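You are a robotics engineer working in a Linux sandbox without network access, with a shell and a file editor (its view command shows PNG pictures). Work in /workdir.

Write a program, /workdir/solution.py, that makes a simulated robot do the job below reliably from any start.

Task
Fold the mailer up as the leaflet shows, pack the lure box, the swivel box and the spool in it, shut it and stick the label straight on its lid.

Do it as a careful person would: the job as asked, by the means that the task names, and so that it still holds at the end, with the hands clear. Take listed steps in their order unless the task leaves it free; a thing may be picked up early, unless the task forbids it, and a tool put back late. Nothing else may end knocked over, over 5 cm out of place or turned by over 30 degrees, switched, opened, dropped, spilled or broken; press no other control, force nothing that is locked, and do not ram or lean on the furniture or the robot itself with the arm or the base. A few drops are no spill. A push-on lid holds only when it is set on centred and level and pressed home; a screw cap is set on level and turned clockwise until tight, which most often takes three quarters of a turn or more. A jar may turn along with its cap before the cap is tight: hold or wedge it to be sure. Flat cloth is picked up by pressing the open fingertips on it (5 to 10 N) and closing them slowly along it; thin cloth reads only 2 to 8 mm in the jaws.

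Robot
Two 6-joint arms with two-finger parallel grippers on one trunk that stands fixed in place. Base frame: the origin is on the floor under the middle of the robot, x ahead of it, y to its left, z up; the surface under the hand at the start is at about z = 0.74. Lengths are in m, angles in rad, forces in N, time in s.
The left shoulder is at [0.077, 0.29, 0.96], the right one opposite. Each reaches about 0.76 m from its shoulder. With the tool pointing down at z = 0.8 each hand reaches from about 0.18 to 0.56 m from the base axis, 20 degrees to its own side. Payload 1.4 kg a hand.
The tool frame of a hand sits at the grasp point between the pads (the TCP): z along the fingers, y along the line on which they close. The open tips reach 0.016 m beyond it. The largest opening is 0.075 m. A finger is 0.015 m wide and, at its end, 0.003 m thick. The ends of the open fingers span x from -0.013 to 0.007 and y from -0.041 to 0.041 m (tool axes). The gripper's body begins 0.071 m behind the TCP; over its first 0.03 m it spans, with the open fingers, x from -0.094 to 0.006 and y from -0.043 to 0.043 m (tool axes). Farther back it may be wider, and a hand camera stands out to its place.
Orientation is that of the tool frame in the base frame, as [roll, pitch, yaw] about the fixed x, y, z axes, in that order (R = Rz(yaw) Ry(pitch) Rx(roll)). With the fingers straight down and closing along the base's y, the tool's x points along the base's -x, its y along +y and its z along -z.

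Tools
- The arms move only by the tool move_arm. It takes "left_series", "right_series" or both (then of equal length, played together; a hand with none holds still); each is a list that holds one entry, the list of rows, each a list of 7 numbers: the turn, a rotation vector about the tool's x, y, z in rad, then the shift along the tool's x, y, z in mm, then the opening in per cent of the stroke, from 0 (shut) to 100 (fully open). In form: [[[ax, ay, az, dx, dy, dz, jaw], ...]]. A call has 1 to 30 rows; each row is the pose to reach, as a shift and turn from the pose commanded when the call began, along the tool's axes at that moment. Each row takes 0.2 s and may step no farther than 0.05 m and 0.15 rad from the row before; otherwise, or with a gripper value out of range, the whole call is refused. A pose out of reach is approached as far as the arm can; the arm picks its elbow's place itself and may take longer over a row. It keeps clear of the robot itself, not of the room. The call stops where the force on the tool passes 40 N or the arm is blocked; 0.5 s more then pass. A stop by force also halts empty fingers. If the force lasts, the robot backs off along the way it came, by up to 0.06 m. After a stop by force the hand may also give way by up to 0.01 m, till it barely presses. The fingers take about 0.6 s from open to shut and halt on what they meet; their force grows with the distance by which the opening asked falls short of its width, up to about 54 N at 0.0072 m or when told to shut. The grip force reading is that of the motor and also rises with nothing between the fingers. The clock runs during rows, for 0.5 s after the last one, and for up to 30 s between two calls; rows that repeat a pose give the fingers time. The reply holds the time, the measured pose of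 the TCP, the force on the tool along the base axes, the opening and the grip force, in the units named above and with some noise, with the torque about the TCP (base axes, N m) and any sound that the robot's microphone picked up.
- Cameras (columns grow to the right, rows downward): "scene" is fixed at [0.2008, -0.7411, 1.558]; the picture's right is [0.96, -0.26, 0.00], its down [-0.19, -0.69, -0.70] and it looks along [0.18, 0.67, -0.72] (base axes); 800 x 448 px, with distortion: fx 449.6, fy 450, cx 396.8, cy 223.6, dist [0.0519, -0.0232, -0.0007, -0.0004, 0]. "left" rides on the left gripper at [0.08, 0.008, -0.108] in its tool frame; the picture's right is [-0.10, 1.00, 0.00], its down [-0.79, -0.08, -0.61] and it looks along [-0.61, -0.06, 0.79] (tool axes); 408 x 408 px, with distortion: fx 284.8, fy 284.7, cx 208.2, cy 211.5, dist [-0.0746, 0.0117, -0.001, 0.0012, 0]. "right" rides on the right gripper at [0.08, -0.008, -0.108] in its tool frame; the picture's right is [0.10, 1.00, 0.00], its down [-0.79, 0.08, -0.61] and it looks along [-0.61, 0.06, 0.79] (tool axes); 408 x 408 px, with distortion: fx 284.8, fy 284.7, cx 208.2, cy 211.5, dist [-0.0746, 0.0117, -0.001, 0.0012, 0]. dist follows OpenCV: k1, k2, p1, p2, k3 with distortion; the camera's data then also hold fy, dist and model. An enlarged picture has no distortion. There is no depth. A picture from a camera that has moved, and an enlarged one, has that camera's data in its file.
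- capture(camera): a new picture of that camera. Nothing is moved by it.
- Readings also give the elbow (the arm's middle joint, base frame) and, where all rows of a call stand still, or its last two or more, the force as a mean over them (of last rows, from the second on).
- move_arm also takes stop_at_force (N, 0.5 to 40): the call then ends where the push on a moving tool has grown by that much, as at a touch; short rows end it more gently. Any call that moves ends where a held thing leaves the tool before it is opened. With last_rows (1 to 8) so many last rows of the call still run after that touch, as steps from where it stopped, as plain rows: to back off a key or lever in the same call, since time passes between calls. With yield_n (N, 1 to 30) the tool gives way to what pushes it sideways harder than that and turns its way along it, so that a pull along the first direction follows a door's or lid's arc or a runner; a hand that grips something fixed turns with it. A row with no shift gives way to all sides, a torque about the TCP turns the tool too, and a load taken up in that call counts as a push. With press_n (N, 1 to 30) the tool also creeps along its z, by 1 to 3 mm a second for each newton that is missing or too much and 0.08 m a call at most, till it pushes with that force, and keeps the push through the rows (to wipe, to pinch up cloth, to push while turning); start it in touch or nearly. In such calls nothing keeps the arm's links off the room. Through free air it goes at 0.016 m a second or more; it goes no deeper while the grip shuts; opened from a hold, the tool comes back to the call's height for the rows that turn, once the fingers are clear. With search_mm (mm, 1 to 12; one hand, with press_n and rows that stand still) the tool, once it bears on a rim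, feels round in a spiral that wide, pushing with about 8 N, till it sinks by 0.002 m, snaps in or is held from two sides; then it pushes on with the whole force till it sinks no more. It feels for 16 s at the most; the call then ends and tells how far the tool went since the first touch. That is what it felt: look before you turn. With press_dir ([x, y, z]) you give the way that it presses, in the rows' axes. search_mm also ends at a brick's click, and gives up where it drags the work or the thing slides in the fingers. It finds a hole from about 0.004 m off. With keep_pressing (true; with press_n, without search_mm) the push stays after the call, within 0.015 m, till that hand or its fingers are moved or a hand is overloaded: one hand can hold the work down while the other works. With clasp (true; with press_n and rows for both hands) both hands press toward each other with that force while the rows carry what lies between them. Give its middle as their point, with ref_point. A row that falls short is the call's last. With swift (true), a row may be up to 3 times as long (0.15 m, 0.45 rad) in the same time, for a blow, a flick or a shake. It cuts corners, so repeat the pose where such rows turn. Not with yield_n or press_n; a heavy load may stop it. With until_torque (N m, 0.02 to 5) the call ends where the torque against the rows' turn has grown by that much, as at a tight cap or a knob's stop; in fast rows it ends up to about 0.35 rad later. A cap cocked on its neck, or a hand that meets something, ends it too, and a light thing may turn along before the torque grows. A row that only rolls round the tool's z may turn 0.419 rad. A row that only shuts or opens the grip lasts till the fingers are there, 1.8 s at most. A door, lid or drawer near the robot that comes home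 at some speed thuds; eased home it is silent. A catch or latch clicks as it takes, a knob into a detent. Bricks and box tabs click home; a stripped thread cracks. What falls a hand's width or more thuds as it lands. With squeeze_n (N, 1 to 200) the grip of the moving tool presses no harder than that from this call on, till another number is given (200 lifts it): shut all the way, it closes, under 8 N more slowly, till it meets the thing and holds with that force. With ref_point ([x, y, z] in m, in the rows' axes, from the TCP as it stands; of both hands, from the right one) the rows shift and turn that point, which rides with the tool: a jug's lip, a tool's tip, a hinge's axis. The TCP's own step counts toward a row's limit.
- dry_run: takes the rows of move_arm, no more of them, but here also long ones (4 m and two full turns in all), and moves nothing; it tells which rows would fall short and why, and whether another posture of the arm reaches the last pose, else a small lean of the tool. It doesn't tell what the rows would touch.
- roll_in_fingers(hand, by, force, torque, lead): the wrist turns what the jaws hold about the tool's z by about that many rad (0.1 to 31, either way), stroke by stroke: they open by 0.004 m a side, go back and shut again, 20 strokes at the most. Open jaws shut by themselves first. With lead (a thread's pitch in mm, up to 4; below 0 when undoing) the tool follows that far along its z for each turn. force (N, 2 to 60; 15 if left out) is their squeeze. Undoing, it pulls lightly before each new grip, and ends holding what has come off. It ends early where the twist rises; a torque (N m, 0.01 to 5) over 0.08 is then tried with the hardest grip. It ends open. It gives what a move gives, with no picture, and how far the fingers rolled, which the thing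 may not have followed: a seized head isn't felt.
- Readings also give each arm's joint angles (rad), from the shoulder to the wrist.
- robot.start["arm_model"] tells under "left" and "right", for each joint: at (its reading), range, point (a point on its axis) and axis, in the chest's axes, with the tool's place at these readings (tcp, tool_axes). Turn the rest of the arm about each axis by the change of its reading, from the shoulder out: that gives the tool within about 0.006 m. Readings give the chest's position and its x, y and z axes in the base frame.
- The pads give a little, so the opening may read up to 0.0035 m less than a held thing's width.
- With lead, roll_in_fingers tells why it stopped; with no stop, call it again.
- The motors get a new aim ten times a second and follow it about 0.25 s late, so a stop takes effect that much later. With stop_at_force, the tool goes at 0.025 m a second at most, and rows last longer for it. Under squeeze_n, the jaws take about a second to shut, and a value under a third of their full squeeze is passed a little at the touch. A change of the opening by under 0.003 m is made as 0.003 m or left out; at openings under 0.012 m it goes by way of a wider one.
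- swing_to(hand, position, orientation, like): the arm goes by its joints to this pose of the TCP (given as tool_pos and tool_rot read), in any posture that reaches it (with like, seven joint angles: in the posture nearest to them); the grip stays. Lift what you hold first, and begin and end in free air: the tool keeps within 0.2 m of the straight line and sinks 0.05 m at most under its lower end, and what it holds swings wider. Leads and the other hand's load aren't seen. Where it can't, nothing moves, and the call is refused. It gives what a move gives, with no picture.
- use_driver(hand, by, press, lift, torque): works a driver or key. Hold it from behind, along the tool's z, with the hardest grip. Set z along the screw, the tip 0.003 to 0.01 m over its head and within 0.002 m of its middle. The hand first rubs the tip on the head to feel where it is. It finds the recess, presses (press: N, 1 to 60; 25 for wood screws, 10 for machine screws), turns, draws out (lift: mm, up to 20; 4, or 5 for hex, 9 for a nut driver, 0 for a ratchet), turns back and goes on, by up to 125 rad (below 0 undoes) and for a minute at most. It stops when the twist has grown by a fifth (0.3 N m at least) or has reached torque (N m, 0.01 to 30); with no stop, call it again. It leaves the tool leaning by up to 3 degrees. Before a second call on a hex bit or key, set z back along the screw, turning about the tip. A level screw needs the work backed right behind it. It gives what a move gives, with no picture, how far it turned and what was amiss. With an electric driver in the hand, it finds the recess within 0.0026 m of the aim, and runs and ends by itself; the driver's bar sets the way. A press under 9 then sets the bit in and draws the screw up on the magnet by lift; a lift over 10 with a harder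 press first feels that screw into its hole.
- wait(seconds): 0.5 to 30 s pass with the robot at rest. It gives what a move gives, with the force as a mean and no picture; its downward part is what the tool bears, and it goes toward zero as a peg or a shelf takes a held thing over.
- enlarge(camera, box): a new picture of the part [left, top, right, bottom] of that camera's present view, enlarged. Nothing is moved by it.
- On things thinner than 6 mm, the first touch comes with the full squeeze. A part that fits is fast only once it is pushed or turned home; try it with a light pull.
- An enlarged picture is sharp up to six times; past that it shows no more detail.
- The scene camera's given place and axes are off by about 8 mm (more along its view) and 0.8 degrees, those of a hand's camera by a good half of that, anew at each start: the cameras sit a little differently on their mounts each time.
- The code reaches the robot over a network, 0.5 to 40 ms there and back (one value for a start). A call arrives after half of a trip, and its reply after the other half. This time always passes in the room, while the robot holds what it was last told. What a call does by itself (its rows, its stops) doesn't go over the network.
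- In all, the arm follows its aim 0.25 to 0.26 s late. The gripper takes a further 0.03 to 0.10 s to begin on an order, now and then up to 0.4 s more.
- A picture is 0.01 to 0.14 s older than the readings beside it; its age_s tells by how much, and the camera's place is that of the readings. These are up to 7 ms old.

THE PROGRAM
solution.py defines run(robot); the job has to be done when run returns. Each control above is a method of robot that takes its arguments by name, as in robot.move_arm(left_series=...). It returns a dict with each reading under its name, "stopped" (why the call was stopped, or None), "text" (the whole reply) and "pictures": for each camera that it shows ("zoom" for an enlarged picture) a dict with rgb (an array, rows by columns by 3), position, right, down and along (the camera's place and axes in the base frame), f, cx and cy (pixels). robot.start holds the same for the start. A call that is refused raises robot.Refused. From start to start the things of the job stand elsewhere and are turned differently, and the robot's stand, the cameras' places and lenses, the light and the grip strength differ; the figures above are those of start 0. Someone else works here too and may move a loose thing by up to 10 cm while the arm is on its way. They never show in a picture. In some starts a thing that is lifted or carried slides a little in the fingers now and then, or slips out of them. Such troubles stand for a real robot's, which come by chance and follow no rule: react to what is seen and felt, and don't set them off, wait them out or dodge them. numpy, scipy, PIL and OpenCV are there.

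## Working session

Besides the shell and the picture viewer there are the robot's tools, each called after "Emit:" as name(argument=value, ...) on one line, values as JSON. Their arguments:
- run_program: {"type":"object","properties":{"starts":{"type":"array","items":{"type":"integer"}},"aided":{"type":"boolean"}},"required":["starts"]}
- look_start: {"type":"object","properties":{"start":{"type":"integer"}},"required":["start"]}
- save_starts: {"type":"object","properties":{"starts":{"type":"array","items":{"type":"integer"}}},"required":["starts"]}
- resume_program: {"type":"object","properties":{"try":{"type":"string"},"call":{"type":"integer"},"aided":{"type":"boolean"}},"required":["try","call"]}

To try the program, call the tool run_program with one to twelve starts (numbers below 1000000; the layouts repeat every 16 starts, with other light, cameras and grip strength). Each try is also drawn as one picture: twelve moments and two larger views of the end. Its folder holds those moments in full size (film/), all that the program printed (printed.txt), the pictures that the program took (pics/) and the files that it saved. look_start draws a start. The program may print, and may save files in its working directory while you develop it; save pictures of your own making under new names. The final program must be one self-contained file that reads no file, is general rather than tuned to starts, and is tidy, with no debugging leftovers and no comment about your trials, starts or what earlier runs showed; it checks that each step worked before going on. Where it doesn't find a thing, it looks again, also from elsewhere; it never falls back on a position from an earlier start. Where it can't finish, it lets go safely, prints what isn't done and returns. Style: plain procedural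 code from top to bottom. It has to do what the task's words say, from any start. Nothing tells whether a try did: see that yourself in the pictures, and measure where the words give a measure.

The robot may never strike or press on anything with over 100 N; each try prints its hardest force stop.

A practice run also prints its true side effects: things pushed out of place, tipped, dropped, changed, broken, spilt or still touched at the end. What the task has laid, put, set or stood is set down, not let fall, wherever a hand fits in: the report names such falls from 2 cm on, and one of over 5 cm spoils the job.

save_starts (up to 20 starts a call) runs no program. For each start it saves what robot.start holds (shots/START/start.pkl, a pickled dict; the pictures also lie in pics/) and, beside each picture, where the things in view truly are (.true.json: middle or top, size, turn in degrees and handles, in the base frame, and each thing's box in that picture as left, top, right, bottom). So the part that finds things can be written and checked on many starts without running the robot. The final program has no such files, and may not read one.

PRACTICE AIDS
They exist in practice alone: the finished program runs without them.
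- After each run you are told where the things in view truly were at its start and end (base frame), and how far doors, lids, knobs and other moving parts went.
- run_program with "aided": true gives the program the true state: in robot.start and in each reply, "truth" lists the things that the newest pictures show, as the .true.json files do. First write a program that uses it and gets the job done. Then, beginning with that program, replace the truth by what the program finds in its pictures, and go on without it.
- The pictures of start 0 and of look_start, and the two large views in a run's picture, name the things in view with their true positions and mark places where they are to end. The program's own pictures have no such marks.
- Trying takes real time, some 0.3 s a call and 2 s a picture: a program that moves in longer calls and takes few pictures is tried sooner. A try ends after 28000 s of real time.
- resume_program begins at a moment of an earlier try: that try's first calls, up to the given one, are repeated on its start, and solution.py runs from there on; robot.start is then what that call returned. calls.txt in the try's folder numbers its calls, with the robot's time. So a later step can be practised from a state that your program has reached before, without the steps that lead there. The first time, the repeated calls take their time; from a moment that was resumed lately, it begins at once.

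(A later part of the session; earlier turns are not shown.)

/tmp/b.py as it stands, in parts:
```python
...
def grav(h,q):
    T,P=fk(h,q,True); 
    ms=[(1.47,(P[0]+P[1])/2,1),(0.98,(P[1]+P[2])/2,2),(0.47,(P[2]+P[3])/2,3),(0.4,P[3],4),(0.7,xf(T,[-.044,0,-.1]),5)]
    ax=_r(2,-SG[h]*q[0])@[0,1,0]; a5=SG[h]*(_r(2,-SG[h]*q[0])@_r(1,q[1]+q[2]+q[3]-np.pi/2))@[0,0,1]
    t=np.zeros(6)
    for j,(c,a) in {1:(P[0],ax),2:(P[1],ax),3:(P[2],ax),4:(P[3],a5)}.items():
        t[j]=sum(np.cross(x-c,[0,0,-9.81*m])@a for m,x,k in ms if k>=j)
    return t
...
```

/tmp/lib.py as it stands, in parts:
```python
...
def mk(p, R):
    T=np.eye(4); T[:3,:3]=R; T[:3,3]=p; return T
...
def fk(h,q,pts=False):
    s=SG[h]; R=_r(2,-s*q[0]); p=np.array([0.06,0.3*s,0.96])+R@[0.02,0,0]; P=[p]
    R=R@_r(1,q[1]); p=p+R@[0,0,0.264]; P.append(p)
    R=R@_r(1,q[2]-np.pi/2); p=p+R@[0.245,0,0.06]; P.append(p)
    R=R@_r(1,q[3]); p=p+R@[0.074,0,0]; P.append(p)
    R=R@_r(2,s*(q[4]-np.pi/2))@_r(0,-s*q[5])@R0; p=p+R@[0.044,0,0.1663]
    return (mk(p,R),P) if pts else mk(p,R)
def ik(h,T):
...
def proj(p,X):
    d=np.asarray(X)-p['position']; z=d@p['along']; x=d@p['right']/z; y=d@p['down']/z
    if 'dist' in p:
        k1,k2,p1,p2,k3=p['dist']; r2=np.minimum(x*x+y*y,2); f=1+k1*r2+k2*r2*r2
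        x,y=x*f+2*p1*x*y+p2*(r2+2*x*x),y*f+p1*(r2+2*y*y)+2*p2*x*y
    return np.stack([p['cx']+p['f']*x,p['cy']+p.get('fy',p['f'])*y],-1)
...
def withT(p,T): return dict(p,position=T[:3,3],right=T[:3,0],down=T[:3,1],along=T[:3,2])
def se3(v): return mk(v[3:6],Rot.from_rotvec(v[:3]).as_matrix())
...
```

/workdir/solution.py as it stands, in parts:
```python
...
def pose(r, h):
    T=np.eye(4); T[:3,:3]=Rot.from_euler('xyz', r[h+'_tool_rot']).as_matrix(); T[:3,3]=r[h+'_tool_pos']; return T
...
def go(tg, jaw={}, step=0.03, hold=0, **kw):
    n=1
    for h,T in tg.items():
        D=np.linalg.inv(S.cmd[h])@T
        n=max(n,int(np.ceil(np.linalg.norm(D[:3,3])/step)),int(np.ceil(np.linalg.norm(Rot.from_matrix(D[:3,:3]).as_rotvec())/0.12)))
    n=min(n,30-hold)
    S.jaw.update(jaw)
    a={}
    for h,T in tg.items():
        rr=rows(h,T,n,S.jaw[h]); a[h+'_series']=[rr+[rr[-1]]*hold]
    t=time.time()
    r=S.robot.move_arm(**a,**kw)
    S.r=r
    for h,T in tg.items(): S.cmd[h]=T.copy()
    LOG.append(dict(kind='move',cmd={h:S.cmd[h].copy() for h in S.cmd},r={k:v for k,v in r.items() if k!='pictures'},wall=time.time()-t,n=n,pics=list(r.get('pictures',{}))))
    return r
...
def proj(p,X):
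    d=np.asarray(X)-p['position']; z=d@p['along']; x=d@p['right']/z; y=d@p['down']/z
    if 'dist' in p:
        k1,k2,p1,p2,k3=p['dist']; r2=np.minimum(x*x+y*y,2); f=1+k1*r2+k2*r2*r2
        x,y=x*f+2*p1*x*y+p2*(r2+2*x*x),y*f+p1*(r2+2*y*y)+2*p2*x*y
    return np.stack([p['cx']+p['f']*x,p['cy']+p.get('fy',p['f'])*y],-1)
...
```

View /workdir/v/m.png

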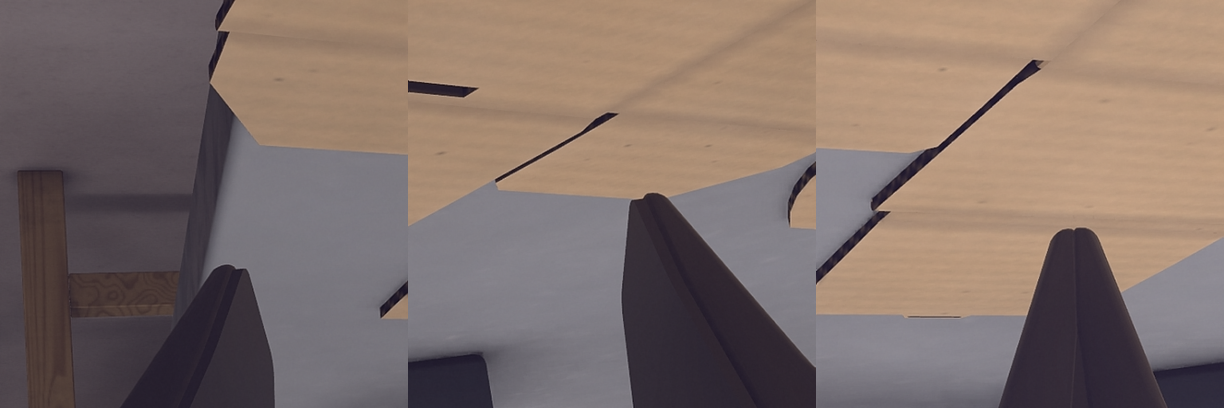

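```bash
cd /tmp; cat > /tmp/d.py <<'EOF'
from lib import *
from lib import _r
from scipy.optimize import least_squares
np.set_printoptions(precision=2,suppress=True,linewidth=170)
out=pickle.load(open('/tmp/obs.pkl','rb'))
exec(open('/tmp/b.py').read().split("out=pickle")[1].split('\n',1)[1].split('from lib import _r')[0])
for st in (0,2,15):
   for h in('left','right'):
    O=[o for o in out[st] if o['h']==h]
    X=np.array([np.linalg.inv(o['T'])@o['C0'] for o in O]); Xm=mk(X[:,:3,3].mean(0),Rot.from_matrix(X[:,:3,:3]).mean().as_matrix())
    print(st,h,X[:,:3,3].mean(0)*1000,X[:,:3,3].std(0)*1000,Rot.from_matrix(Xm[:3,:3]).as_rotvec()*1000)
    for src in ('cam','tool','joints'):
     for mode in ('','b','bg'):
      if src!='cam' and mode!='b': continue
      for o in O: o['qq']={'cam':ik(h,o['C0']@np.linalg.inv(Xm)),'tool':ik(h,o['T']),'joints':o['q']}[src]; o['g']=grav(h,o['q'])
      def cam(v,o):
        dq=v[:6]+('b' in mode)*v[15:21]*np.clip((o['q']-o['qp'])/0.01,-1,1)+('g' in mode)*v[21:27]*o['g']
        return np.linalg.inv(se3(np.r_[0,0,v[12],v[13],v[14],0]))@fk(h,o['qq']+dq)@Xm@se3(v[6:12])
      def fun(v):
        r=[np.sum((proj(withT(o['p'],cam(v,o)),o['X'][::6])-o['e'][::6])*o['n'][::6],1) for o in O]
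        return np.r_[np.concatenate(r),v/np.r_[[.05]*6,[.01]*3,[.005]*3,.004,.001,.001,[.01]*12]*3]
      s=least_squares(fun,np.zeros(27),loss='soft_l1',x_scale=.01,max_nfev=20); v=s.x
      print('   ',src,mode,'med %.2f'%np.median(abs(s.fun)),'b',np.degrees(v[15:21]),'g',np.degrees(v[22:26]))
EOF
timeout 550 python3 d.py
```

```text
0 left [  80.61    7.07 -107.91] [0.66 0.77 0.51] [-496.88 -547.87 1600.88]
    cam  med 0.74 b [0. 0. 0. 0. 0. 0.] g [0. 0. 0. 0.]
    cam b med 0.58 b [-0.11 -0.05 -0.02 -0.09 -0.07 -0.15] g [0. 0. 0. 0.]
    cam bg med 0.49 b [-0.11 -0.05 -0.01 -0.12 -0.05 -0.15] g [0.03 0.05 0.25 0.98]
    tool b med 0.55 b [-0.11 -0.05 -0.04 -0.08 -0.07 -0.15] g [0. 0. 0. 0.]
    joints b med 0.55 b [-0.11 -0.09 -0.06 -0.11 -0.05 -0.12] g [0. 0. 0. 0.]
0 right [  80.19   -7.07 -107.27] [0.6  0.46 0.29] [-533.83 -482.7  1414.71]
    cam  med 0.69 b [0. 0. 0. 0. 0. 0.] g [0. 0. 0. 0.]
    cam b med 0.54 b [-0.05 -0.1  -0.03 -0.05 -0.02 -0.05] g [0. 0. 0. 0.]
    cam bg med 0.51 b [-0.01 -0.1   0.   -0.05 -0.01 -0.09] g [0.03 0.11 0.57 0.9 ]
    tool b med 0.56 b [-0.06 -0.1  -0.04 -0.01  0.01  0.  ] g [0. 0. 0. 0.]
    joints b med 0.64 b [-0.06 -0.08 -0.04 -0.01 -0.03  0.01] g [0. 0. 0. 0.]
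2 left [  79.41    7.24 -107.02] [0.87 0.54 0.4 ] [-495.91 -548.72 1601.17]
    cam  med 0.77 b [0. 0. 0. 0. 0. 0.] g [0. 0. 0. 0.]
    cam b med 0.62 b [-0.15  0.02 -0.01 -0.06 -0.09 -0.16] g [0. 0. 0. 0.]
    cam bg med 0.59 b [-0.14 -0.    0.01 -0.02 -0.13 -0.15] g [0.04 0.01 0.47 0.02]
    tool b med 0.61 b [-0.15  0.02  0.01 -0.04 -0.08 -0.15] g [0. 0. 0. 0.]
    joints b med 0.62 b [-0.15 -0.02 -0.04 -0.06 -0.09 -0.14] g [0. 0. 0. 0.]
2 right [  80.21   -8.75 -107.86] [0.64 0.78 0.38] [-532.56 -484.82 1414.97]
    cam  med 1.10 b [0. 0. 0. 0. 0. 0.] g [0. 0. 0. 0.]
    cam b med 0.96 b [-0.14 -0.09  0.03 -0.2  -0.3  -0.2 ] g [0. 0. 0. 0.]
    cam bg med 0.85 b [-0.07 -0.09  0.14 -0.3  -0.21 -0.16] g [ 0.14  0.14 -0.54  0.67]
    tool b med 0.88 b [-0.14 -0.09  0.   -0.18 -0.29 -0.2 ] g [0. 0. 0. 0.]
    joints b med 0.94 b [-0.13 -0.08  0.   -0.15 -0.27 -0.15] g [0. 0. 0. 0.]
15 left [  80.51    8.17 -108.26] [0.59 0.55 0.45] [-497.05 -547.58 1601.01]
    cam  med 0.99 b [0. 0. 0. 0. 0. 0.] g [0. 0. 0. 0.]
    cam b med 0.86 b [-0.1  -0.12 -0.08 -0.1  -0.05 -0.17] g [0. 0. 0. 0.]
    cam bg med 0.76 b [-0.1  -0.09 -0.05 -0.12 -0.08 -0.17] g [0.06 0.07 0.77 0.92]
    tool b med 0.86 b [-0.11 -0.1  -0.05 -0.06 -0.04 -0.15] g [0. 0. 0. 0.]
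    joints b med 0.85 b [-0.12 -0.12 -0.08 -0.07 -0.05 -0.19] g [0. 0. 0. 0.]
15 right [  79.58   -7.71 -107.04] [0.31 0.65 0.22] [-533.3  -483.31 1415.05]
    cam  med 1.00 b [0. 0. 0. 0. 0. 0.] g [0. 0. 0. 0.]
    cam b med 0.70 b [-0.04 -0.05  0.05 -0.02  0.21 -0.01] g [0. 0. 0. 0.]
    cam bg med 0.76 b [-0.07  0.01  0.02 -0.08  0.31 -0.05] g [-0.03 -0.5   1.59  0.42]
    tool b med 0.71 b [-0.04 -0.06  0.05  0.01  0.22  0.01] g [0. 0. 0. 0.]
    joints b med 0.73 b [-0.01 -0.07  0.06  0.    0.23  0.01] g [0. 0. 0. 0.]
```

```bash
cd /workdir; mkdir -p src; cat > src/10_arm.py <<'EOF'
import numpy as np
import cv2
from scipy.optimize import least_squares
from scipy.spatial.transform import Rotation as Rot

TABLE = 0.74
HANDS = ('left', 'right')
SIDE = {'left': 1, 'right': -1}
OTHER = {'left': 'right', 'right': 'left'}
UP = np.array([0, 0, 1.0])

S = {}      # what the program knows so far: readings, calibration, places


class Failed(Exception):
    """A step did not work and cannot be put right."""


# ---------------------------------------------------------------- poses

def unit(v):
    return np.asarray(v, float) / np.linalg.norm(v)


def turn(axis, angle):
    """Rotation matrix about x, y or z (0, 1, 2); angle in rad."""
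    c, s = np.cos(angle), np.sin(angle)
    i, j = (axis + 1) % 3, (axis + 2) % 3
    R = np.eye(3)
    R[i, i], R[i, j], R[j, i], R[j, j] = c, -s, s, c
    return R


def frame(p=(0, 0, 0), R=np.eye(3)):
    T = np.eye(4)
    T[:3, :3], T[:3, 3] = R, p
    return T


def small(v):
    """The pose of a rotation vector followed by a shift."""
    return frame(v[3:6], cv2.Rodrigues(np.array(v[:3], float))[0])


def flat(x, y, yaw, z=TABLE):
    return frame([x, y, z], turn(2, yaw))


def inv(T):
    return frame(-T[:3, :3].T @ T[:3, 3], T[:3, :3].T)


def put(T, X):
    return np.asarray(X) @ T[:3, :3].T + T[:3, 3]


def shifted(T, d):
    return frame(T[:3, 3] + d, T[:3, :3])


def rotvec(R):
    return Rot.from_matrix(R[:3, :3]).as_rotvec()


def yaw_of(T):
    return np.arctan2(T[1, 0], T[0, 0])


def wrap(a, period=2 * np.pi):
    return (a + period / 2) % period - period / 2


# ---------------------------------------------------------------- arms
# A hand's pose is that of its fingertips' middle, with the tool's axes.

TO_TIP = frame([0, 0, 0.016])
WRIST_TO_TIP = np.array([0.044, 0, 0.1823])
TOOL_AT_ZERO = np.array([[0, 0, 1.0], [0, 1, 0], [-1, 0, 0]])
LIMITS = np.array([[-2.5, 2.5], [-1.536, 2.059], [0.45, 3.054], [-1.536, 1.536], [0.035, 3.107], [-2.059, 2.059]])
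PLAY = np.radians(0.1)
# The corners of the open gripper and of its camera.
HULL = np.array([[x, s * y, z] for s in (-1, 1) for x, y, z in [
    (0.006, 0.041, 0), (-0.006, 0.041, 0), (0.008, 0.06, -0.086), (-0.097, 0.06, -0.076),
    (-0.1, 0.045, -0.126), (0.1, 0.025, -0.116), (0.1, 0.025, -0.146)]])


def forward(h, q):
    s = SIDE[h]
    R = turn(2, -s * q[0])
    p = np.array([0.06, 0.3 * s, 0.96]) + R @ [0.02, 0, 0]
    for angle, link in ((q[1], [0, 0, 0.264]), (q[2] - np.pi / 2, [0.245, 0, 0.06]), (q[3], [0.074, 0, 0])):
        R = R @ turn(1, angle)
        p = p + R @ link
    R = R @ turn(2, s * (q[4] - np.pi / 2)) @ turn(0, -s * q[5]) @ TOOL_AT_ZERO
    return frame(p + R @ WRIST_TO_TIP, R)


def joints_for(h, T):
    """The joint angles for a pose; beyond its reach the elbow comes out stretched."""
    s = SIDE[h]
    w = T[:3, 3] - T[:3, :3] @ WRIST_TO_TIP - [0.06, 0.3 * s, 0.96]
    swing = np.arctan2(w[1], w[0])
    M = turn(2, -swing) @ T[:3, :3] @ TOOL_AT_ZERO.T
    pitch = wrap(np.arctan2(-M[2, 0], M[0, 0]) - np.pi / 2) + np.pi / 2
    x, z = np.hypot(w[0], w[1]) - 0.02 - 0.074 * np.cos(pitch), w[2] + 0.074 * np.sin(pitch)
    upper, fore = 0.264, np.hypot(0.245, 0.06)
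    bend = np.arccos(np.clip((x * x + z * z - upper ** 2 - fore ** 2) / (2 * upper * fore), -1, 1))
    shoulder = np.arctan2(x, z) - np.arctan2(fore * np.sin(bend), upper + fore * np.cos(bend))
    elbow = bend + np.arctan2(0.06, 0.245)
    return np.array([-s * swing, shoulder, elbow, pitch - shoulder - elbow + np.pi / 2,
                     np.pi / 2 + s * np.arcsin(np.clip(M[1, 0], -1, 1)), -s * np.arctan2(-M[1, 2], M[1, 1])])


def room(h, T):
    """How far (rad) the tightest joint is from its end at this pose."""
    q = joints_for(h, T) - S['offset'][h]
    return min((q - LIMITS[:, 0]).min(), (LIMITS[:, 1] - q).min())


def read_pose(h):
    r = S['reply']
    return frame(r[h + '_tool_pos'], Rot.from_euler('xyz', r[h + '_tool_rot']).as_matrix()) @ TO_TIP


def hand(h):
    """Where the hand truly is, by its calibrated readings."""
    return forward(h, joints_for(h, read_pose(h)) + S['offset'][h] - PLAY * S['way'][h])


def note(reply):
    for h in HANDS:
        moved = np.delete(np.array(reply[h + '_joint angles']) - S['reply'][h + '_joint angles'], 2)
        S['way'][h] = np.clip(S['way'][h] + moved / 0.004, -1, 1)
    S['reply'] = reply


def play(paths, jaw=None, **options):
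    """Run the hands through their lists of poses, a pose a row. False if that was cut short."""
    S['jaw'].update(jaw or {})
    count = max(len(p) for p in paths.values())
    for first in range(0, count, 30):
        series = {}
        for h, path in paths.items():
            poses = (list(path) + [path[-1]] * count)[:count][first:first + 30]
            orders = [forward(h, joints_for(h, T) - S['offset'][h] + S['lead'][h]) @ inv(TO_TIP) for T in poses]
            steps = [inv(S['order'][h]) @ T for T in orders]
            series[h + '_series'] = [[[*map(float, rotvec(D)), *map(float, 1000 * D[:3, 3]), float(S['jaw'][h])]
                                      for D in steps]]
            S['order'][h], S['aim'][h] = orders[-1], poses[-1]
        note(S['robot'].move_arm(**series, **options))
        lost = [h for h in paths if S['reply']['stopped'] or h + ' hand out of reach' in S['reply']['text']]
        for h in lost:
            S['order'][h], S['aim'][h], S['lead'][h] = read_pose(h) @ inv(TO_TIP), hand(h), np.zeros(6)
        if lost:
            return False
    return True


def line(A, B, step=0.02, swing=0.09):
    """Poses on the straight way from A (left out) to B."""
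    v, d = rotvec(inv(A) @ B), B[:3, 3] - A[:3, 3]
    n = int(max(1, np.ceil(np.linalg.norm(d) / step), np.ceil(np.linalg.norm(v) / swing)))
    return [frame(A[:3, 3] + d * k / n, A[:3, :3] @ cv2.Rodrigues(v * k / n)[0]) for k in range(1, n + 1)]


def lines(A, stops, step=0.02, swing=0.09):
    return [T for a, b in zip([A] + list(stops), stops) for T in line(a, b, step, swing)]


def arc(h, A, B):
    """Poses on the way from A (left out) to B along which the joints turn evenly."""
    a, b = joints_for(h, A), joints_for(h, B)
    coarse = [forward(h, a + (b - a) * k / 8) for k in range(9)]
    n = 8 * max(max(np.linalg.norm(P[:3, 3] - Q[:3, 3]) / 0.024, np.linalg.norm(rotvec(inv(P) @ Q)) / 0.11)
                for P, Q in zip(coarse, coarse[1:]))
    n = int(max(n, np.abs(b - a).max() / 0.11)) + 1
    return [forward(h, a + (b - a) * k / n) for k in range(1, n + 1)]


def move(h, *stops, step=0.02, jaw=None, rest=0, **options):
    """Move one hand in straight lines through the stops."""
    path = lines(S['aim'][h], stops, step)
    return play({h: path + path[-1:] * rest}, None if jaw is None else {h: jaw}, **options)


def grip(h, jaw, **options):
    """Set the opening (per cent) and return the width that is reached."""
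    play({h: [S['aim'][h]] * 5}, {h: jaw}, **options)
    return S['reply'][h + '_grip_width']


def begin(robot):
    S.update(robot=robot, reply=robot.start)
    for key in ('offset', 'way', 'lead'):
        S[key] = {h: np.zeros(6) for h in HANDS}
    S['aim'] = {h: read_pose(h) for h in HANDS}
    S['order'] = {h: read_pose(h) @ inv(TO_TIP) for h in HANDS}
    S['jaw'] = {h: 100 for h in HANDS}
    S['mount'] = {h: MOUNT[h] for h in HANDS}
    S['scene'] = np.eye(4)


def pointing(p, heading, lean, roll=0):
    """A hand at p, leaning its fingers by `lean` degrees from straight down toward `heading`.
    At roll 0 the fingers' straight edges and the camera are on the side it leans away from."""
    heading, lean, roll = np.radians([heading, lean, roll])
    return frame(p, turn(2, heading) @ turn(1, -lean) @ turn(2, roll) @ np.diag([-1.0, 1, -1]))


def parked(h):
    return pointing([0.27, 0.44 * SIDE[h], 0.93], 34 * SIDE[h], 0)

EOF
cat > src/20_cam.py <<'EOF'

# ---------------------------------------------------------------- cameras

def nominal_mount(s):
    along = unit([-0.6086, -0.0602 * s, 0.7912])
    right = unit(np.cross([-0.7875, -0.0775 * s, -0.6114], along))
    return frame([0.08, 0.0078 * s, -0.1238], np.c_[right, np.cross(along, right), along])


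MOUNT = {h: nominal_mount(SIDE[h]) for h in HANDS}
TIP_MARKS = np.array([[0.0064, -0.039, -0.0032], [0.0064, 0.039, -0.0032]])     # open fingertips, as pictured


def place_camera(pic):
    """Give the picture its camera's calibrated pose."""
    h = pic['camera']
    if h == 'scene':
        pic['T'] = pic['given'] @ S['scene']
    else:
        pic['hand'] = forward(h, pic['q'] + S['offset'][h])
        pic['T'] = pic['hand'] @ S['mount'][h]
    return pic


def picture(camera, box=None):
    if box is None:
        pic = S['robot'].capture(camera=camera)['pictures'][camera]
    else:
        pic = S['robot'].enlarge(camera=camera, box=[int(b) for b in box])['pictures']['zoom']
    axes = Rot.from_matrix(np.c_[pic['right'], pic['down'], pic['along']]).as_matrix()
    pic = dict(pic, camera=camera, given=frame(pic['position'], axes))
    if camera != 'scene':
        pic['q'] = joints_for(camera, pic['given'] @ inv(MOUNT[camera])) - PLAY * S['way'][camera]
    return place_camera(pic)


def project(pic, X, T=None):
    T = pic['T'] if T is None else T
    d = (np.asarray(X) - T[:3, 3]) @ T[:3, :3]
    depth = np.maximum(d[..., 2], 1e-3)
    x, y = d[..., 0] / depth, d[..., 1] / depth
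    if 'dist' in pic:
        k1, k2, p1, p2 = pic['dist'][:4]
        r2 = np.minimum(x * x + y * y, 1.5)
        f = 1 + k1 * r2 + k2 * r2 * r2
        x, y = x * f + 2 * p1 * x * y + p2 * (r2 + 2 * x * x), y * f + p1 * (r2 + 2 * y * y) + 2 * p2 * x * y
    return np.stack([pic['cx'] + pic['f'] * x, pic['cy'] + pic.get('fy', pic['f']) * y], -1)


def in_view(pic, uv, border=3):
    rows, cols = pic['rgb'].shape[:2]
    return (uv.min(-1) > border) & (uv[..., 0] < cols - 1 - border) & (uv[..., 1] < rows - 1 - border)


def sample(image, uv):
    uv = np.clip(uv, -9, 9999).astype(np.float32)
    if uv.ndim == 2:
        return sample(image, uv[None])[0]
    return cv2.remap(image, uv[..., 0], uv[..., 1], cv2.INTER_LINEAR, borderMode=cv2.BORDER_REPLICATE)


def find_steps(image, uv, normal, reach):
    """Along each normal, where the image drops most: the places and the drops."""
    s = np.arange(-reach - 1, reach + 1.1, 0.5)
    profile = sample(image, uv[:, None] + s[None, :, None] * normal[:, None])
    drop = profile[:, :-2] - profile[:, 2:]
    i, k = np.arange(len(uv)), drop[:, 1:-1].argmax(1) + 1
    a, b, c = drop[i, k - 1], drop[i, k], drop[i, k + 1]
    d = s[k + 1] + np.clip(0.25 * (a - c) / np.minimum(a - 2 * b + c, -1e-3), -0.5, 0.5)
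    return uv + d[:, None] * normal, np.where((b >= a) & (b >= c), b, 0)


def normals(pic, X, along, outward, T=None):
    """Pixels of edge points and the unit normals there, pointing outward."""
    uv = project(pic, X, T)
    t = project(pic, X + 0.001 * along, T) - uv
    n = np.c_[t[:, 1], -t[:, 0]] / (np.linalg.norm(t, axis=1)[:, None] + 1e-9)
    return uv, n * np.where(np.sum(n * (project(pic, X + 0.001 * outward, T) - uv), 1) < 0, -1, 1)[:, None]


def edge_points(polygon, step, trim=0.002):
    """Points along an anticlockwise polygon at z = 0, with the edges' directions and outward normals."""
    P, D = [], []
    for a, b in zip(polygon, np.roll(polygon, -1, 0)):
        length = np.linalg.norm(b - a)
        if length > 2 * trim + 0.001:
            n = max(1, int((length - 2 * trim) / step))
            P += [a + (b - a) * (trim + (k + 0.5) / n * (length - 2 * trim)) / length for k in range(n)]
            D += [(b - a) / length] * n
    P, D = np.pad(P, ((0, 0), (0, 1))), np.pad(D, ((0, 0), (0, 1)))
    return P, D, np.cross(D, UP)

EOF
cat > src/30_blank.py <<'EOF'

# ---------------------------------------------------------------- the flat blank, and calibration on it
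# The mailer's frame: origin on the table under the middle of its floor, x to its right, y toward its lid.

CARD = 0.003
HALF_OUTLINE = [
    (0, -109.6), (5.5, -111), (9.6, -115), (11.1, -120.5), (90.3, -120.5), (90.3, -118.7), (108.6, -117.3),
    (133.2, -102.5), (133.2, -55), (129.3, -51), (100, -49), (166.9, -49), (166.9, -44.7), (244.2, -41.7),
    (244.2, -10.5), (247, -8), (247, 8), (244.2, 10.5), (244.2, 41.7), (166.9, 44.7), (166.9, 49), (100, 49),
    (129.3, 51), (133.2, 55), (133.2, 102.5), (108.6, 117.3), (90.3, 118.7), (92.1, 124.6), (102.9, 127.8),
    (113.9, 133.3), (123.4, 139.9), (138.2, 153.7), (146, 163), (146, 183.5), (82.6, 206.3), (82.6, 213.3),
    (77.4, 213.3), (77.4, 258.5), (76.2, 265.3), (72, 272.7), (64, 278.4), (55.7, 280)]
OUTLINE = np.array(HALF_OUTLINE + [(-x, y) for x, y in HALF_OUTLINE[:0:-1]]) / 1000


def blank_edges():
    P, D, N = edge_points(OUTLINE, 0.006)
    slit = (np.abs(P[:, 0]) < 0.137) & (np.abs(np.abs(P[:, 1]) - 0.05) < 0.004) | (
        np.abs(P[:, 0]) < 0.1) & (np.abs(P[:, 1] - 0.122) < 0.006)
    return P[~slit] + [0, 0, CARD], D[~slit], N[~slit]


BLANK_EDGES = blank_edges()


def tan_of(pic):
    """An image that is high on card and low on the grey table."""
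    rgb = pic['rgb'].astype(np.float32)
    return cv2.GaussianBlur(rgb[..., 0] - rgb[..., 2], (0, 0), 0.7)


def fit_blank(pic, M, reaches=(24, 16, 10, 5, 3)):
    """Fit the outline of the blank, guessed at M, in one picture, with the camera free to move.
    Returns the blank's pose as that camera's given pose sees it, and the matched edge points."""
    P, D, N = BLANK_EDGES
    tan, grey = tan_of(pic), pic['rgb'].astype(np.float32).mean(2)
    C = inv(M) @ pic['T']
    for reach in reaches:
        uv, n = normals(pic, P, D, N, C)
        e, drop = find_steps(tan, uv, n, reach)
        ok = in_view(pic, e) & (drop > 5) & (sample(grey, e + 5 * n) > 0.4 * sample(grey, e - 4 * n))
        if ok.sum() < 50:
            return None
        fit = least_squares(lambda v: np.r_[np.sum((project(pic, P[ok], C @ small(v)) - e[ok]) * n[ok], 1), 20 * v],
                            np.zeros(6), loss='cauchy', f_scale=max(0.4, reach / 8), x_scale=[0.01] * 3 + [0.003] * 3,
                            max_nfev=12)
        C = C @ small(fit.x)
    good = np.flatnonzero(ok)[np.abs(fit.fun[:-6]) < 0.8]
    if len(good) < max(60, 0.7 * ok.sum()):
        return None
    return dict(pic=pic, C=C, P=P[good], e=e[good], n=n[good])


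def view_pose(h, target, heading, lean, roll, distance):
    """The hand's pose at which the target shows just above the fingertips."""
    T = pointing([0, 0, 0], heading, lean, roll)
    C = T @ MOUNT[h]
    return shifted(T, target - put(C, distance * unit([0, -0.1, 1])))


def clear_way(h, path, floor):
    hull = np.vstack([put(T, HULL) for T in path])
    return hull[:, 2].min() > floor and hull[:, 0].max() < 0.62 and min(room(h, T) for T in path) > 0.1


def calibration_views(h, M, count):
    """Views of the blank in arm postures that differ as much as they can."""
    target = put(M, [0, 0.04, 0])
    views = [view_pose(h, target, -SIDE[h] * heading, lean, roll, distance)
             for heading in (-20, 20, 60, 100, 140) for lean in (0, 20, 40) for roll in (-120, -80, -40, 0, 40, 80, 120)
             for distance in (0.29, 0.36)]
    views = [T for T in views if clear_way(h, [T], 0.835) and (T @ MOUNT[h])[2, 2] < -0.6
             and put(T, HULL)[:, 0].min() > 0.2 and SIDE[h] * T[1, 3] > -0.17]
    Q = np.array([joints_for(h, T) for T in views]) * [2, 1.5, 1.5, 1.5, 1.5, 0.6]
    chosen = [int(np.argmin(np.linalg.norm(Q - Q.mean(0), axis=1)))]
    while len(chosen) < min(count, len(views)):
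        chosen.append(int(np.argmax(np.linalg.norm(Q[:, None] - Q[chosen], axis=2).min(1))))
    return [views[i] for i in chosen[:1] + sorted(chosen[1:], key=lambda i: Q[i, 5])]


def find_fingertips(pics):
    """The two open fingertips: what stays dark in all of a hand camera's pictures."""
    still = np.percentile([p['rgb'][..., 0] for p in pics], 80, axis=0).astype(np.float32)
    tips = []
    for left in (90, 248):
        patch = cv2.resize(still[140:220, left:left + 80], None, fx=5, fy=5, interpolation=cv2.INTER_CUBIC)
        dark = (patch < np.percentile(patch, [3, 60]).mean()).astype(np.uint8)
        _, labels, stats, _ = cv2.connectedComponentsWithStats(dark)
        v, u = np.nonzero(labels == 1 + stats[1:, 4].argmax())
        end = v < v.min() + 20
        tips.append([(u[end].mean() - 2) / 5 + left, (v[end].mean() - 2) / 5 + 140])
    return np.array(tips)


def solve_calibration():
    """Joint offsets, camera mounts and the blank's places that best explain all the outline fits."""
    fits, places = S['fits'], S['places']
    spread = np.r_[np.tile([0.04] * 6 + [0.008] * 3 + [0.005] * 3, 2), [0.014] * 3 + [0.008, 0.008, 0.015]]

    def unpack(v):
        for k, h in enumerate(HANDS):
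            S['offset'][h], S['mount'][h] = v[12 * k:12 * k + 6], MOUNT[h] @ small(v[12 * k + 6:12 * k + 12])
        S['scene'] = small(v[24:30])
        return [flat(*p) for p in v[30:].reshape(-1, 3)]

    def errors(v):
        blanks, out = unpack(v), [v[:30] / spread]
        for f in fits:
            C = inv(blanks[f['place']]) @ place_camera(f['pic'])['T']
            out.append(0.35 * np.sum((project(f['pic'], f['P'][::3], C) - f['e'][::3]) * f['n'][::3], 1))
        for h, (pic, tips) in S['tips'].items():
            out.append(2 * (project(pic, TIP_MARKS, S['mount'][h]) - tips).ravel())
        return np.concatenate(out)

    fit = least_squares(errors, np.r_[S.get('solved', np.zeros(30)), np.ravel(places)], loss='soft_l1',
                        x_scale=0.01, max_nfev=12)
    S['solved'], S['places'] = fit.x[:30], fit.x[30:].reshape(-1, 3).tolist()
    S['box'] = unpack(fit.x)[-1]
    for h in HANDS:
        S['aim'][h] = forward(h, joints_for(h, S['order'][h] @ TO_TIP) + S['offset'][h] - S['lead'][h])
    return np.median(np.abs(fit.fun)) / 0.35


def calibrate(M):
    S.update(fits=[], tips={}, places=[[M[0, 3], M[1, 3], yaw_of(M)]])
    for h in HANDS:
        pics = []
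        for T in calibration_views(h, M, 8):
            path = arc(h, S['aim'][h], T)
            if clear_way(h, path, 0.825) and play({h: path + [T]}):
                pics.append(picture(h))
                fit = fit_blank(pics[-1], M)
                if fit:
                    S['fits'].append(dict(fit, place=0))
        S['tips'][h] = (pics[0], find_fingertips(pics))
        play({h: arc(h, S['aim'][h], parked(h))})
    fit = fit_blank(picture('scene'), M, (12, 8, 4, 2))
    if fit:
        S['fits'].append(dict(fit, place=0))
    return solve_calibration()

EOF
cat > dev/dbg.py <<'EOF'

# ======================= development only
import signal, pickle, time, os, sys, json, traceback
np.set_printoptions(precision=3, suppress=True, linewidth=170)
LOG=[]
class Spy:
    def __init__(s, robot, n=0): s.r=robot; s.start=robot.start; s.Refused=robot.Refused; s.n=n; s.truth={}; s.eat(robot.start)
    def eat(s,r):
        s.fresh=set()
        for t in r.get('truth',[]): s.truth[t['name']]=t; s.fresh.add(t['name'])
    def __getattr__(s,name):
        def f(**k):
            r=getattr(s.r,name)(**k); s.n+=1; s.eat(r)
            LOG.append(dict(n=s.n,name=name,args={a:b for a,b in k.items() if 'series' not in a},r={a:b for a,b in r.items() if a!='pictures'},order={h:S['order'][h].copy() for h in HANDS},aim={h:S['aim'][h].copy() for h in HANDS},pics=r.get('pictures')))
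            odd=[x for x in r['text'].split('\n') if 'reach' in x or 'sound' in x or 'heard' in x]
            if r.get('stopped') or odd: print('  !',s.n,r.get('stopped'),odd)
            return r
        return f
SHORT={'front wall':'F','back wall':'B','lid':'Lid','tuck flap':'Tuck'}
for a,b in (('left','l'),('right','r')):
    SHORT.update({a+' front ear':b+'fe',a+' back ear':b+'be',a+' outer wall':b+'O',a+' wall top':b+'T',a+' inner wall':b+'I',a+' lid wing':b+'W'})
def true_box():
    m=S['robot'].truth['mailer']; return flat(*m['centre'][:2],np.radians(m['yaw']))
def say(tag):
    R=S['robot']; m=R.truth.get('mailer')
    s=' '.join(f"{v}{'' if 'mailer '+k in R.fresh else '~'}={R.truth['mailer '+k]['now']:.0f}" for k,v in SHORT.items() if 'mailer '+k in R.truth and abs(R.truth['mailer '+k]['now'])>0.7)
    print(f"[{R.n}] {tag}:",(f"M({m['centre'][0]*1000:.0f},{m['centre'][1]*1000:.0f},{m['centre'][2]*1000:.0f},y{m['yaw']:.0f},t{m['tilt']})" if m else ''),s)
def lag(h): 
    M=S.get('box',np.eye(4)); return (M[:3,:3].T@(hand(h)[:3,3]-S['aim'][h][:3,3])*1000).round(1)
def snap(name,r=0.17,c=None):
    if 'sc' not in S: S['sc']=picture('scene')
    p=S['sc']; c=S['box'][:3,3]+[0,0,0.04] if c is None else c; u=project(p,c); w=r*p['f']/np.linalg.norm(c-p['T'][:3,3])
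    z=picture('scene',[max(0,u[0]-w*1.5),max(0,u[1]-w*.85),min(799,u[0]+w*1.5),min(447,u[1]+w*.85)])
    cv2.imwrite(f"s{S['robot'].n:03d}_{name}.png",z['rgb'][...,::-1]); return z
def mark(name):
    pickle.dump(dict(n=S['robot'].n,truth=S['robot'].truth,S={k:v for k,v in S.items() if k!='robot'}),open(f'state_{name}.pkl','wb')); print('== mark',name,S['robot'].n)
def resume(robot,path):
    d=pickle.load(open(path,'rb')); S.update(d['S']); S['robot']=Spy(robot,d['n']); S['robot'].truth={**d['truth'],**S['robot'].truth}
def guarded(body,seconds):
    def ring(*a): raise TimeoutError('watchdog')
    signal.signal(signal.SIGALRM,ring); signal.alarm(seconds)
    try: body()
    except Exception: traceback.print_exc(file=sys.stdout)
    finally:
        signal.alarm(0); pickle.dump(LOG,open('log.pkl','wb'))
EOF
cat > dev/e5.py <<'EOF'
def run(robot):
    begin(Spy(robot))
    def body():
        t0=time.time()
        M=true_box()
        for h in HANDS:
            T=S['order'][h]
            note(S['robot'].swing_to(hand=h,position=list(map(float,T[:3,3])),orientation=list(map(float,Rot.from_matrix(T[:3,:3]).as_euler('xyz')))))
            print(h,lag(h))
        play({h:arc(h,S['aim'][h],parked(h)) for h in HANDS})
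        print('res',calibrate(M),len(S['fits']),S['places'],np.degrees(S['offset']['left']),np.degrees(S['offset']['right']),S['solved'][6:12],S['solved'][18:30],time.time()-t0)
        play({h:[S['aim'][h]]*4 for h in HANDS},{h:0 for h in HANDS})
        mark('cal')
        M=S['box']
        for h,p in (('left',[-0.04,0,0]),('right',[0.04,0,0])):
            T=pointing(put(M,p)+[0,0,0.06],-SIDE[h]*45,15)
            play({h:arc(h,S['aim'][h],T)})
            print(h,'above',lag(h))
            for z in (0.02,0.01,0.006,0.003,0,-0.003,-0.006,-0.010,-0.015,-0.02,-0.01,0,0.01):
                move(h,shifted(T,[0,0,z-0.06]),rest=1); print(z,'tip z %.1f'%((hand(h)[2,3]-TABLE)*1000),lag(h),S['reply'][h+'_contact_force'])
            move(h,T); play({h:arc(h,S['aim'][h],parked(h))})
    guarded(body,400)
EOF
cat src/10_arm.py src/20_cam.py src/30_blank.py dev/dbg.py dev/e5.py > solution.py; timeout 60 python3 - <<'EOF'
from solution import *
S['offset']={h:np.zeros(6) for h in HANDS}
import json
for s in range(16):
    m=json.load(open(f'shots/{s}/pics/000_scene.true.json'))['things'][0]; M=flat(*m['centre'][:2],np.radians(m['yaw']))
    for h in HANDS:
        V=calibration_views(h,M,8); print(s,h,len(V),sum(clear_way(h,arc(h,a,b),.825) for a,b in zip([parked(h)]+V,V)),np.ptp([joints_for(h,T) for T in V],axis=0).round(1),end=' | ')
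    print()
EOF
```

```text
0 left 8 8 [0.8 0.6 1.4 1.4 1.4 3.6] | 0 right 8 8 [0.9 0.8 1.5 1.4 1.4 3.8] | 
1 left 8 8 [0.4 0.7 1.2 1.1 1.  3.6] | 1 right 8 8 [0.8 0.7 1.2 1.1 1.2 3.2] | 
2 left 8 8 [0.7 0.7 1.2 1.2 1.4 3.7] | 2 right 8 7 [0.7 0.7 1.1 1.2 1.3 3.5] | 
3 left 8 8 [0.7 0.8 1.4 1.1 1.4 3.7] | 3 right 8 7 [0.8 1.  1.5 1.1 1.3 3.1] | 
4 left 8 8 [0.9 0.8 1.6 1.4 1.4 3.7] | 4 right 8 8 [0.9 0.8 1.7 1.5 1.4 3.7] | 
5 left 8 8 [0.7 0.7 1.1 1.  1.3 3.7] | 5 right 8 7 [0.9 0.8 1.3 1.1 1.3 3.2] | 
6 left 8 8 [0.7 0.6 1.2 1.2 1.4 3.8] | 6 right 8 8 [0.8 1.  1.5 1.5 1.3 3.7] | 
7 left 8 8 [0.7 0.8 1.3 1.1 1.4 3.7] | 7 right 8 8 [0.8 1.  1.6 1.5 1.3 3.7] | 
8 left 8 8 [0.7 0.8 1.4 1.1 1.4 3.8] | 8 right 8 8 [0.9 0.8 1.1 0.9 1.3 3.2] | 
9 left 8 8 [0.8 1.  1.6 1.5 1.4 3.7] | 9 right 8 8 [0.7 0.7 1.1 1.2 1.4 3.7] | 
10 left 8 8 [0.6 0.7 1.4 1.2 1.4 3.6] | 10 right 8 7 [0.8 0.7 1.3 1.1 1.3 3.2] | 
11 left 8 8 [0.7 0.8 1.3 1.  1.4 3.7] | 11 right 8 8 [1.  0.6 1.  0.9 1.3 3.1] | 
12 left 8 7 [0.6 1.  1.6 1.4 1.  3.7] | 12 right 8 8 [0.9 1.1 1.7 1.5 1.4 3.8] | 
13 left 8 8 [0.8 1.  1.7 1.5 1.4 3.8] | 13 right 8 7 [0.6 0.9 1.6 1.4 1.  3.7] | 
14 left 8 8 [0.7 0.6 1.1 1.1 1.3 3.7] | 14 right 8 7 [0.9 0.8 1.3 1.1 1.3 3.2] | 
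15 left 8 8 [0.6 0.9 1.4 1.2 1.  3.8] | 15 right 8 8 [1.  0.7 1.4 1.5 1.4 3.7] | 
```

Emit:
run_program(starts=[0], aided=true)

```text
start 0: the program ran to its end; ended at 123 s after 71 calls; force stops 0; side effects: none; picture: runs/008_start0/film.png
truly, at the start (base frame, m): mailer middle [0.403, -0.021, 0.741], turned -100.0 degrees; lure box middle [0.64, 0.154, 0.748], turned 14.0 degrees; mailer inside top [0.407, -0.022, 0.743], turned -100.0 degrees; swivel box middle [0.357, 0.381, 0.748], turned -87.0 degrees; spool middle [0.608, 0.283, 0.748], turned -90.0 degrees; label middle [0.443, -0.424, 0.815], turned -69.0 degrees; mailer left front ear middle [0.34, 0.102, 0.741], turned to -0.0 degrees (shut 90.0, open 0.0); mailer right front ear middle [0.303, -0.116, 0.741], turned to -0.0 degrees (shut 90.0, open 0.0); mailer front wall middle [0.32, -0.007, 0.741], turned to -0.0 degrees (shut 90.0, open 0.0); mailer left outer wall middle [0.425, 0.107, 0.741], turned to -0.0 degrees (shut 90.0, open 0.0); mailer left wall top middle [0.432, 0.147, 0.741], turned to 0.0 degrees (shut 90.0, open 0.0); mailer left inner wall middle [0.438, 0.185, 0.741], turned to 0.0 degrees (shut 90.0, open 0.0); mailer right outer wall middle [0.381, -0.149, 0.741], turned to -0.0 degrees (shut 90.0, open 0.0); mailer right wall top middle [0.374, -0.188, 0.741], turned to 0.0 degrees (shut 90.0, open 0.0); mailer right inner wall middle [0.368, -0.227, 0.741], turned to 0.0 degrees (shut 90.0, open 0.0); mailer left back ear middle [0.503, 0.074, 0.741], turned to 0.0 degrees (shut 90.0, open 0.0)
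truly, at the end (base frame, m): mailer middle [0.402, -0.021, 0.742], turned -100.0 degrees; lure box middle [0.64, 0.154, 0.748], turned 14.0 degrees; mailer inside top [0.406, -0.021, 0.743], turned -100.0 degrees; swivel box middle [0.357, 0.381, 0.748], turned -87.0 degrees; spool middle [0.608, 0.283, 0.748], turned -90.0 degrees; label middle [0.443, -0.424, 0.815], turned -69.0 degrees; label feeder middle [0.49, -0.406, 0.777], turned -69.0 degrees; mailer right inner wall middle [0.367, -0.226, 0.742], turned to -0.0 degrees (shut 90.0, open 0.0); mailer right wall top middle [0.374, -0.188, 0.742], turned to -0.0 degrees (shut 90.0, open 0.0); mailer right outer wall middle [0.38, -0.149, 0.742], turned to 0.0 degrees (shut 90.0, open 0.0); mailer left inner wall middle [0.437, 0.185, 0.742], turned to -0.0 degrees (shut 90.0, open 0.0); mailer right front ear middle [0.302, -0.116, 0.742], turned to 0.0 degrees (shut 90.0, open 0.0); mailer left wall top middle [0.431, 0.147, 0.742], turned to -0.0 degrees (shut 90.0, open 0.0); mailer right back ear middle [0.465, -0.144, 0.742], turned to 0.0 degrees (shut 90.0, open 0.0); mailer left front ear middle [0.34, 0.103, 0.742], turned to 0.0 degrees (shut 90.0, open 0.0); mailer left outer wall middle [0.424, 0.108, 0.742], turned to 0.0 degrees (shut 90.0, open 0.0)
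truly, parts that move: mailer left front ear turns from 90 (shut) to 0 (open) degrees: -0 at the start, -0 to -0 on the way, 0 at the end; mailer right front ear turns from 90 (shut) to 0 (open) degrees: -0 at the start, -0 to -0 on the way, 0 at the end; mailer front wall turns from 90 (shut) to 0 (open) degrees: -0 at the start, -0 to -0 on the way, 0 at the end; mailer left outer wall turns from 90 (shut) to 0 (open) degrees: -0 at the start, -0 to -0 on the way, 0 at the end; mailer left wall top turns from 90 (shut) to 0 (open) degrees: 0 at the start, 0 to 0 on the way, -0 at the end; mailer left inner wall turns from 90 (shut) to 0 (open) degrees: 0 at the start, 0 to 0 on the way, -0 at the end; mailer right outer wall turns from 90 (shut) to 0 (open) degrees: -0 at the start, -0 to -0 on the way, 0 at the end; mailer right wall top turns from 90 (shut) to 0 (open) degrees: 0 at the start, 0 to 0 on the way, -0 at the end
left [ 0.1  0.2 -0. ]
right [ 0.1 -0.  -0. ]
res 0.46860340611661655 17 [[0.3991963566669817, -0.024780595825151828, -1.7529679245987873]] [ 0.057 -0.276  0.757 -0.79  -1.081  1.004] [-1.973  0.146  0.372  1.701 -1.8    2.528] [-0.001  0.005 -0.001 -0.004  0.    -0.002] [ 0.001  0.003  0.003  0.004 -0.002  0.005 -0.007 -0.015  0.002 -0.006  0.002 -0.005] 64.48165011405945
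== mark cal 39
left above [-4.6 -9.4  3.9]
0.02 tip z 30.6 [ 2.3  0.8 10.6] [0.2, -0.6, 1.5]
0.01 tip z 22.0 [ 3.1  2.5 12. ] [-1.0, -0.4, 2.1]
0.006 tip z 17.5 [ 3.2  2.5 11.5] [0.5, 0.2, 1.6]
0.003 tip z 14.9 [ 3.3  2.9 11.9] [-1.6, 1.4, 1.9]
0 tip z 12.9 [ 3.8  4.7 12.9] [-0.6, -0.9, 2.5]
-0.003 tip z 10.1 [ 3.9  4.2 13.1] [-0.5, -0.6, 2.7]
-0.006 tip z 7.5 [ 3.8  4.  13.5] [0.2, -0.3, 2.0]
-0.01 tip z 5.2 [ 3.5  3.9 15.2] [-0.5, 0.7, 3.4]
-0.015 tip z 4.9 [ 3.4  3.9 19.9] [-1.7, 0.4, 5.7]
-0.02 tip z 4.6 [ 3.7  3.8 24.6] [-2.9, 1.8, 8.7]
-0.01 tip z 4.6 [ 3.8  3.7 14.6] [-1.0, 0.8, 7.1]
0 tip z 4.9 [3.9 3.5 4.9] [-0.7, 0.5, 4.7]
0.01 tip z 5.2 [ 4.1  3.5 -4.8] [0.3, -0.2, -0.3]
right above [ 8.9 -6.   2.1]
0.02 tip z 30.6 [-2.   3.7 10.6] [0.0, 0.1, 1.6]
0.01 tip z 21.8 [-2.9  4.6 11.8] [-0.2, -0.3, 2.4]
0.006 tip z 17.1 [-3.2  4.8 11.1] [0.8, -0.1, 1.4]
0.003 tip z 14.3 [-3.3  4.9 11.3] [0.8, 0.3, 2.1]
0 tip z 11.1 [-3.1  5.5 11.1] [-0.3, -0.5, 2.6]
-0.003 tip z 8.9 [-2.9  5.4 11.9] [0.5, -0.3, 1.3]
-0.006 tip z 5.8 [-3.   5.8 11.8] [0.5, -0.4, 2.0]
-0.01 tip z 5.1 [-3.6  5.9 15.1] [-1.1, -0.5, 4.7]
-0.015 tip z 4.7 [-3.6  5.8 19.7] [-2.0, -1.2, 8.1]
-0.02 tip z 4.3 [-3.6  6.2 24.3] [-3.3, -1.7, 11.1]
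-0.01 tip z 4.6 [-3.7  5.5 14.6] [-2.1, -1.4, 8.9]
0 tip z 5.1 [-3.7  5.7  5.1] [-0.8, -0.1, 4.9]
0.01 tip z 5.6 [-3.7  6.1 -4.4] [1.7, 2.2, -0.1]
```

```bash
cd /workdir; d=$(ls -d runs/* | tail -1); echo $d; head -8 $d/printed.txt; cat > /tmp/a.py <<'EOF'
import sys; sys.path.insert(0,'/workdir')
from solution import *
L=pickle.load(open(sys.argv[1]+'/log.pkl','rb'))
prev=None
for l in L[:44]:
    if l['name']!='move_arm': continue
    S['reply']=l['r']
    q={h:joints_for(h,read_pose(h)) for h in HANDS}
    for h in HANDS:
        if prev and np.abs(q[h]-prev[h]).max()>0.05:
            print(h[0],np.degrees(q[h]-joints_for(h,l['order'][h]@TO_TIP)).round(2),np.degrees(q[h]-prev[h]).round(0),(read_pose(h)-l['order'][h]@TO_TIP)[:3,3].round(4)*1000)
    prev=q
EOF
python3 /tmp/a.py $d
```

```text
runs/008_start0
left [ 0.1  0.2 -0. ]
right [ 0.1 -0.  -0. ]
res 0.46860340611661655 17 [[0.3991963566669817, -0.024780595825151828, -1.7529679245987873]] [ 0.057 -0.276  0.757 -0.79  -1.081  1.004] [-1.973  0.146  0.372  1.701 -1.8    2.528] [-0.001  0.005 -0.001 -0.004  0.    -0.002] [ 0.001  0.003  0.003  0.004 -0.002  0.005 -0.007 -0.015  0.002 -0.006  0.002 -0.005] 64.48165011405945
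== mark cal 39
left above [-4.6 -9.4  3.9]
0.02 tip z 30.6 [ 2.3  0.8 10.6] [0.2, -0.6, 1.5]
0.01 tip z 22.0 [ 3.1  2.5 12. ] [-1.0, -0.4, 2.1]
0.006 tip z 17.5 [ 3.2  2.5 11.5] [0.5, 0.2, 1.6]
l [-0.01 -0.99  0.37 -0.09 -0.39  0.77] [ 70.  34. -48.  12.  -1. -24.] [-1.6 -0.9  5.1]
l [ 0.47  1.41 -0.39  0.62  0.69  0.67] [ -4.  -7.  33. -42.  -8. -83.] [ -3.9   0.5 -10.3]
l [-0.3   1.07 -0.72  1.58 -0.93 -0.5 ] [ 15. -16.  37. -39.  25.   7.] [-1.6  1.2 -8.5]
l [ 0.18 -0.88  0.75 -1.11 -0.6  -0.88] [ -0.  13. -51.  64.   1.  43.] [-0.1 -3.7  2.2]
l [-0.14  1.81 -0.96  0.88 -1.42 -0.59] [16. -1. 16. -9. 20. 16.] [ -1.6  -1.2 -10.1]
l [ 0.37  1.52 -1.09  0.82  1.17 -0.87] [-47.  -3.   7.  -4. -77.  77.] [ 0.4  0.6 -7.5]
l [ 0.05 -1.34  1.38 -1.24 -0.75 -0.54] [ 27.  25. -47.  25.  38.  25.] [-0.9 -2.7  4.8]
l [ 0.61  1.53 -1.04  1.46  0.93 -0.74] [ -3. -22.  44. -38.  -5.  38.] [-4.1  0.6 -9.4]
l [ 0.65  1.1  -0.62 -1.12 -0.36  1.75] [-74. -23.   9.  30.   5. -98.] [ 9.3 -0.3 -3.1]
r [ 0.02 -1.12  1.01  0.62 -0.53 -0.69] [ 69.  33. -32.  -1.  -1.  14.] [-5.9 -2.6  4.2]
r [ 0.45  1.39 -0.93  0.99 -0.66  1.38] [  -4.  -20.   21.  -20.    4. -123.] [-3.3  4.1 -7.4]
r [-0.33 -1.28  0.72 -0.56  0.54 -0.53] [  0.  33. -44.  29.  -3.  -0.] [ 3.7 -3.   7.8]
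r [-0.17  1.15 -0.47  1.25 -0.58 -0.4 ] [  9. -41.  87. -81.  12.   4.] [-2.4 -1.3 -8.8]
r [-0.37 -1.35  1.66 -1.76 -1.1  -1.31] [ 18.   4. -27.  48.  25.  59.] [-0.4 -1.3 -1.6]
r [ 0.23 -1.3   1.39 -0.86  1.33 -0.81] [-51.   8.  -9.  12. -77.  72.] [-3.5 -2.7 -1.9]
r [-0.26 -1.43  1.19 -0.81 -1.07 -1.37] [ 31.  23. -40.  15.  38.  71.] [-1.4  0.7  6.9]
r [-0.25  1.49 -1.02  1.38 -0.79 -0.74] [ 12. -28.  40. -26.  11.  11.] [-2.2 -1.3 -6.9]
r [ 0.41  0.91 -0.54 -0.91  1.03  2.03] [ -85.  -11.    4.   22.   -8. -107.] [ 5.4 -3.4 -2.5]
l [-0.04 -1.31  1.28  1.13 -0.36  0.87] [ 73.  33. -19. -28.  -0.  -6.] [-8.4  4.9  3.6]
l [ 0.09 -1.11 -0.38  1.1  -0.34  0.87] [ 0.  4.  1. -7.  0. -0.] [-0.6 -2.7  9.5]
```

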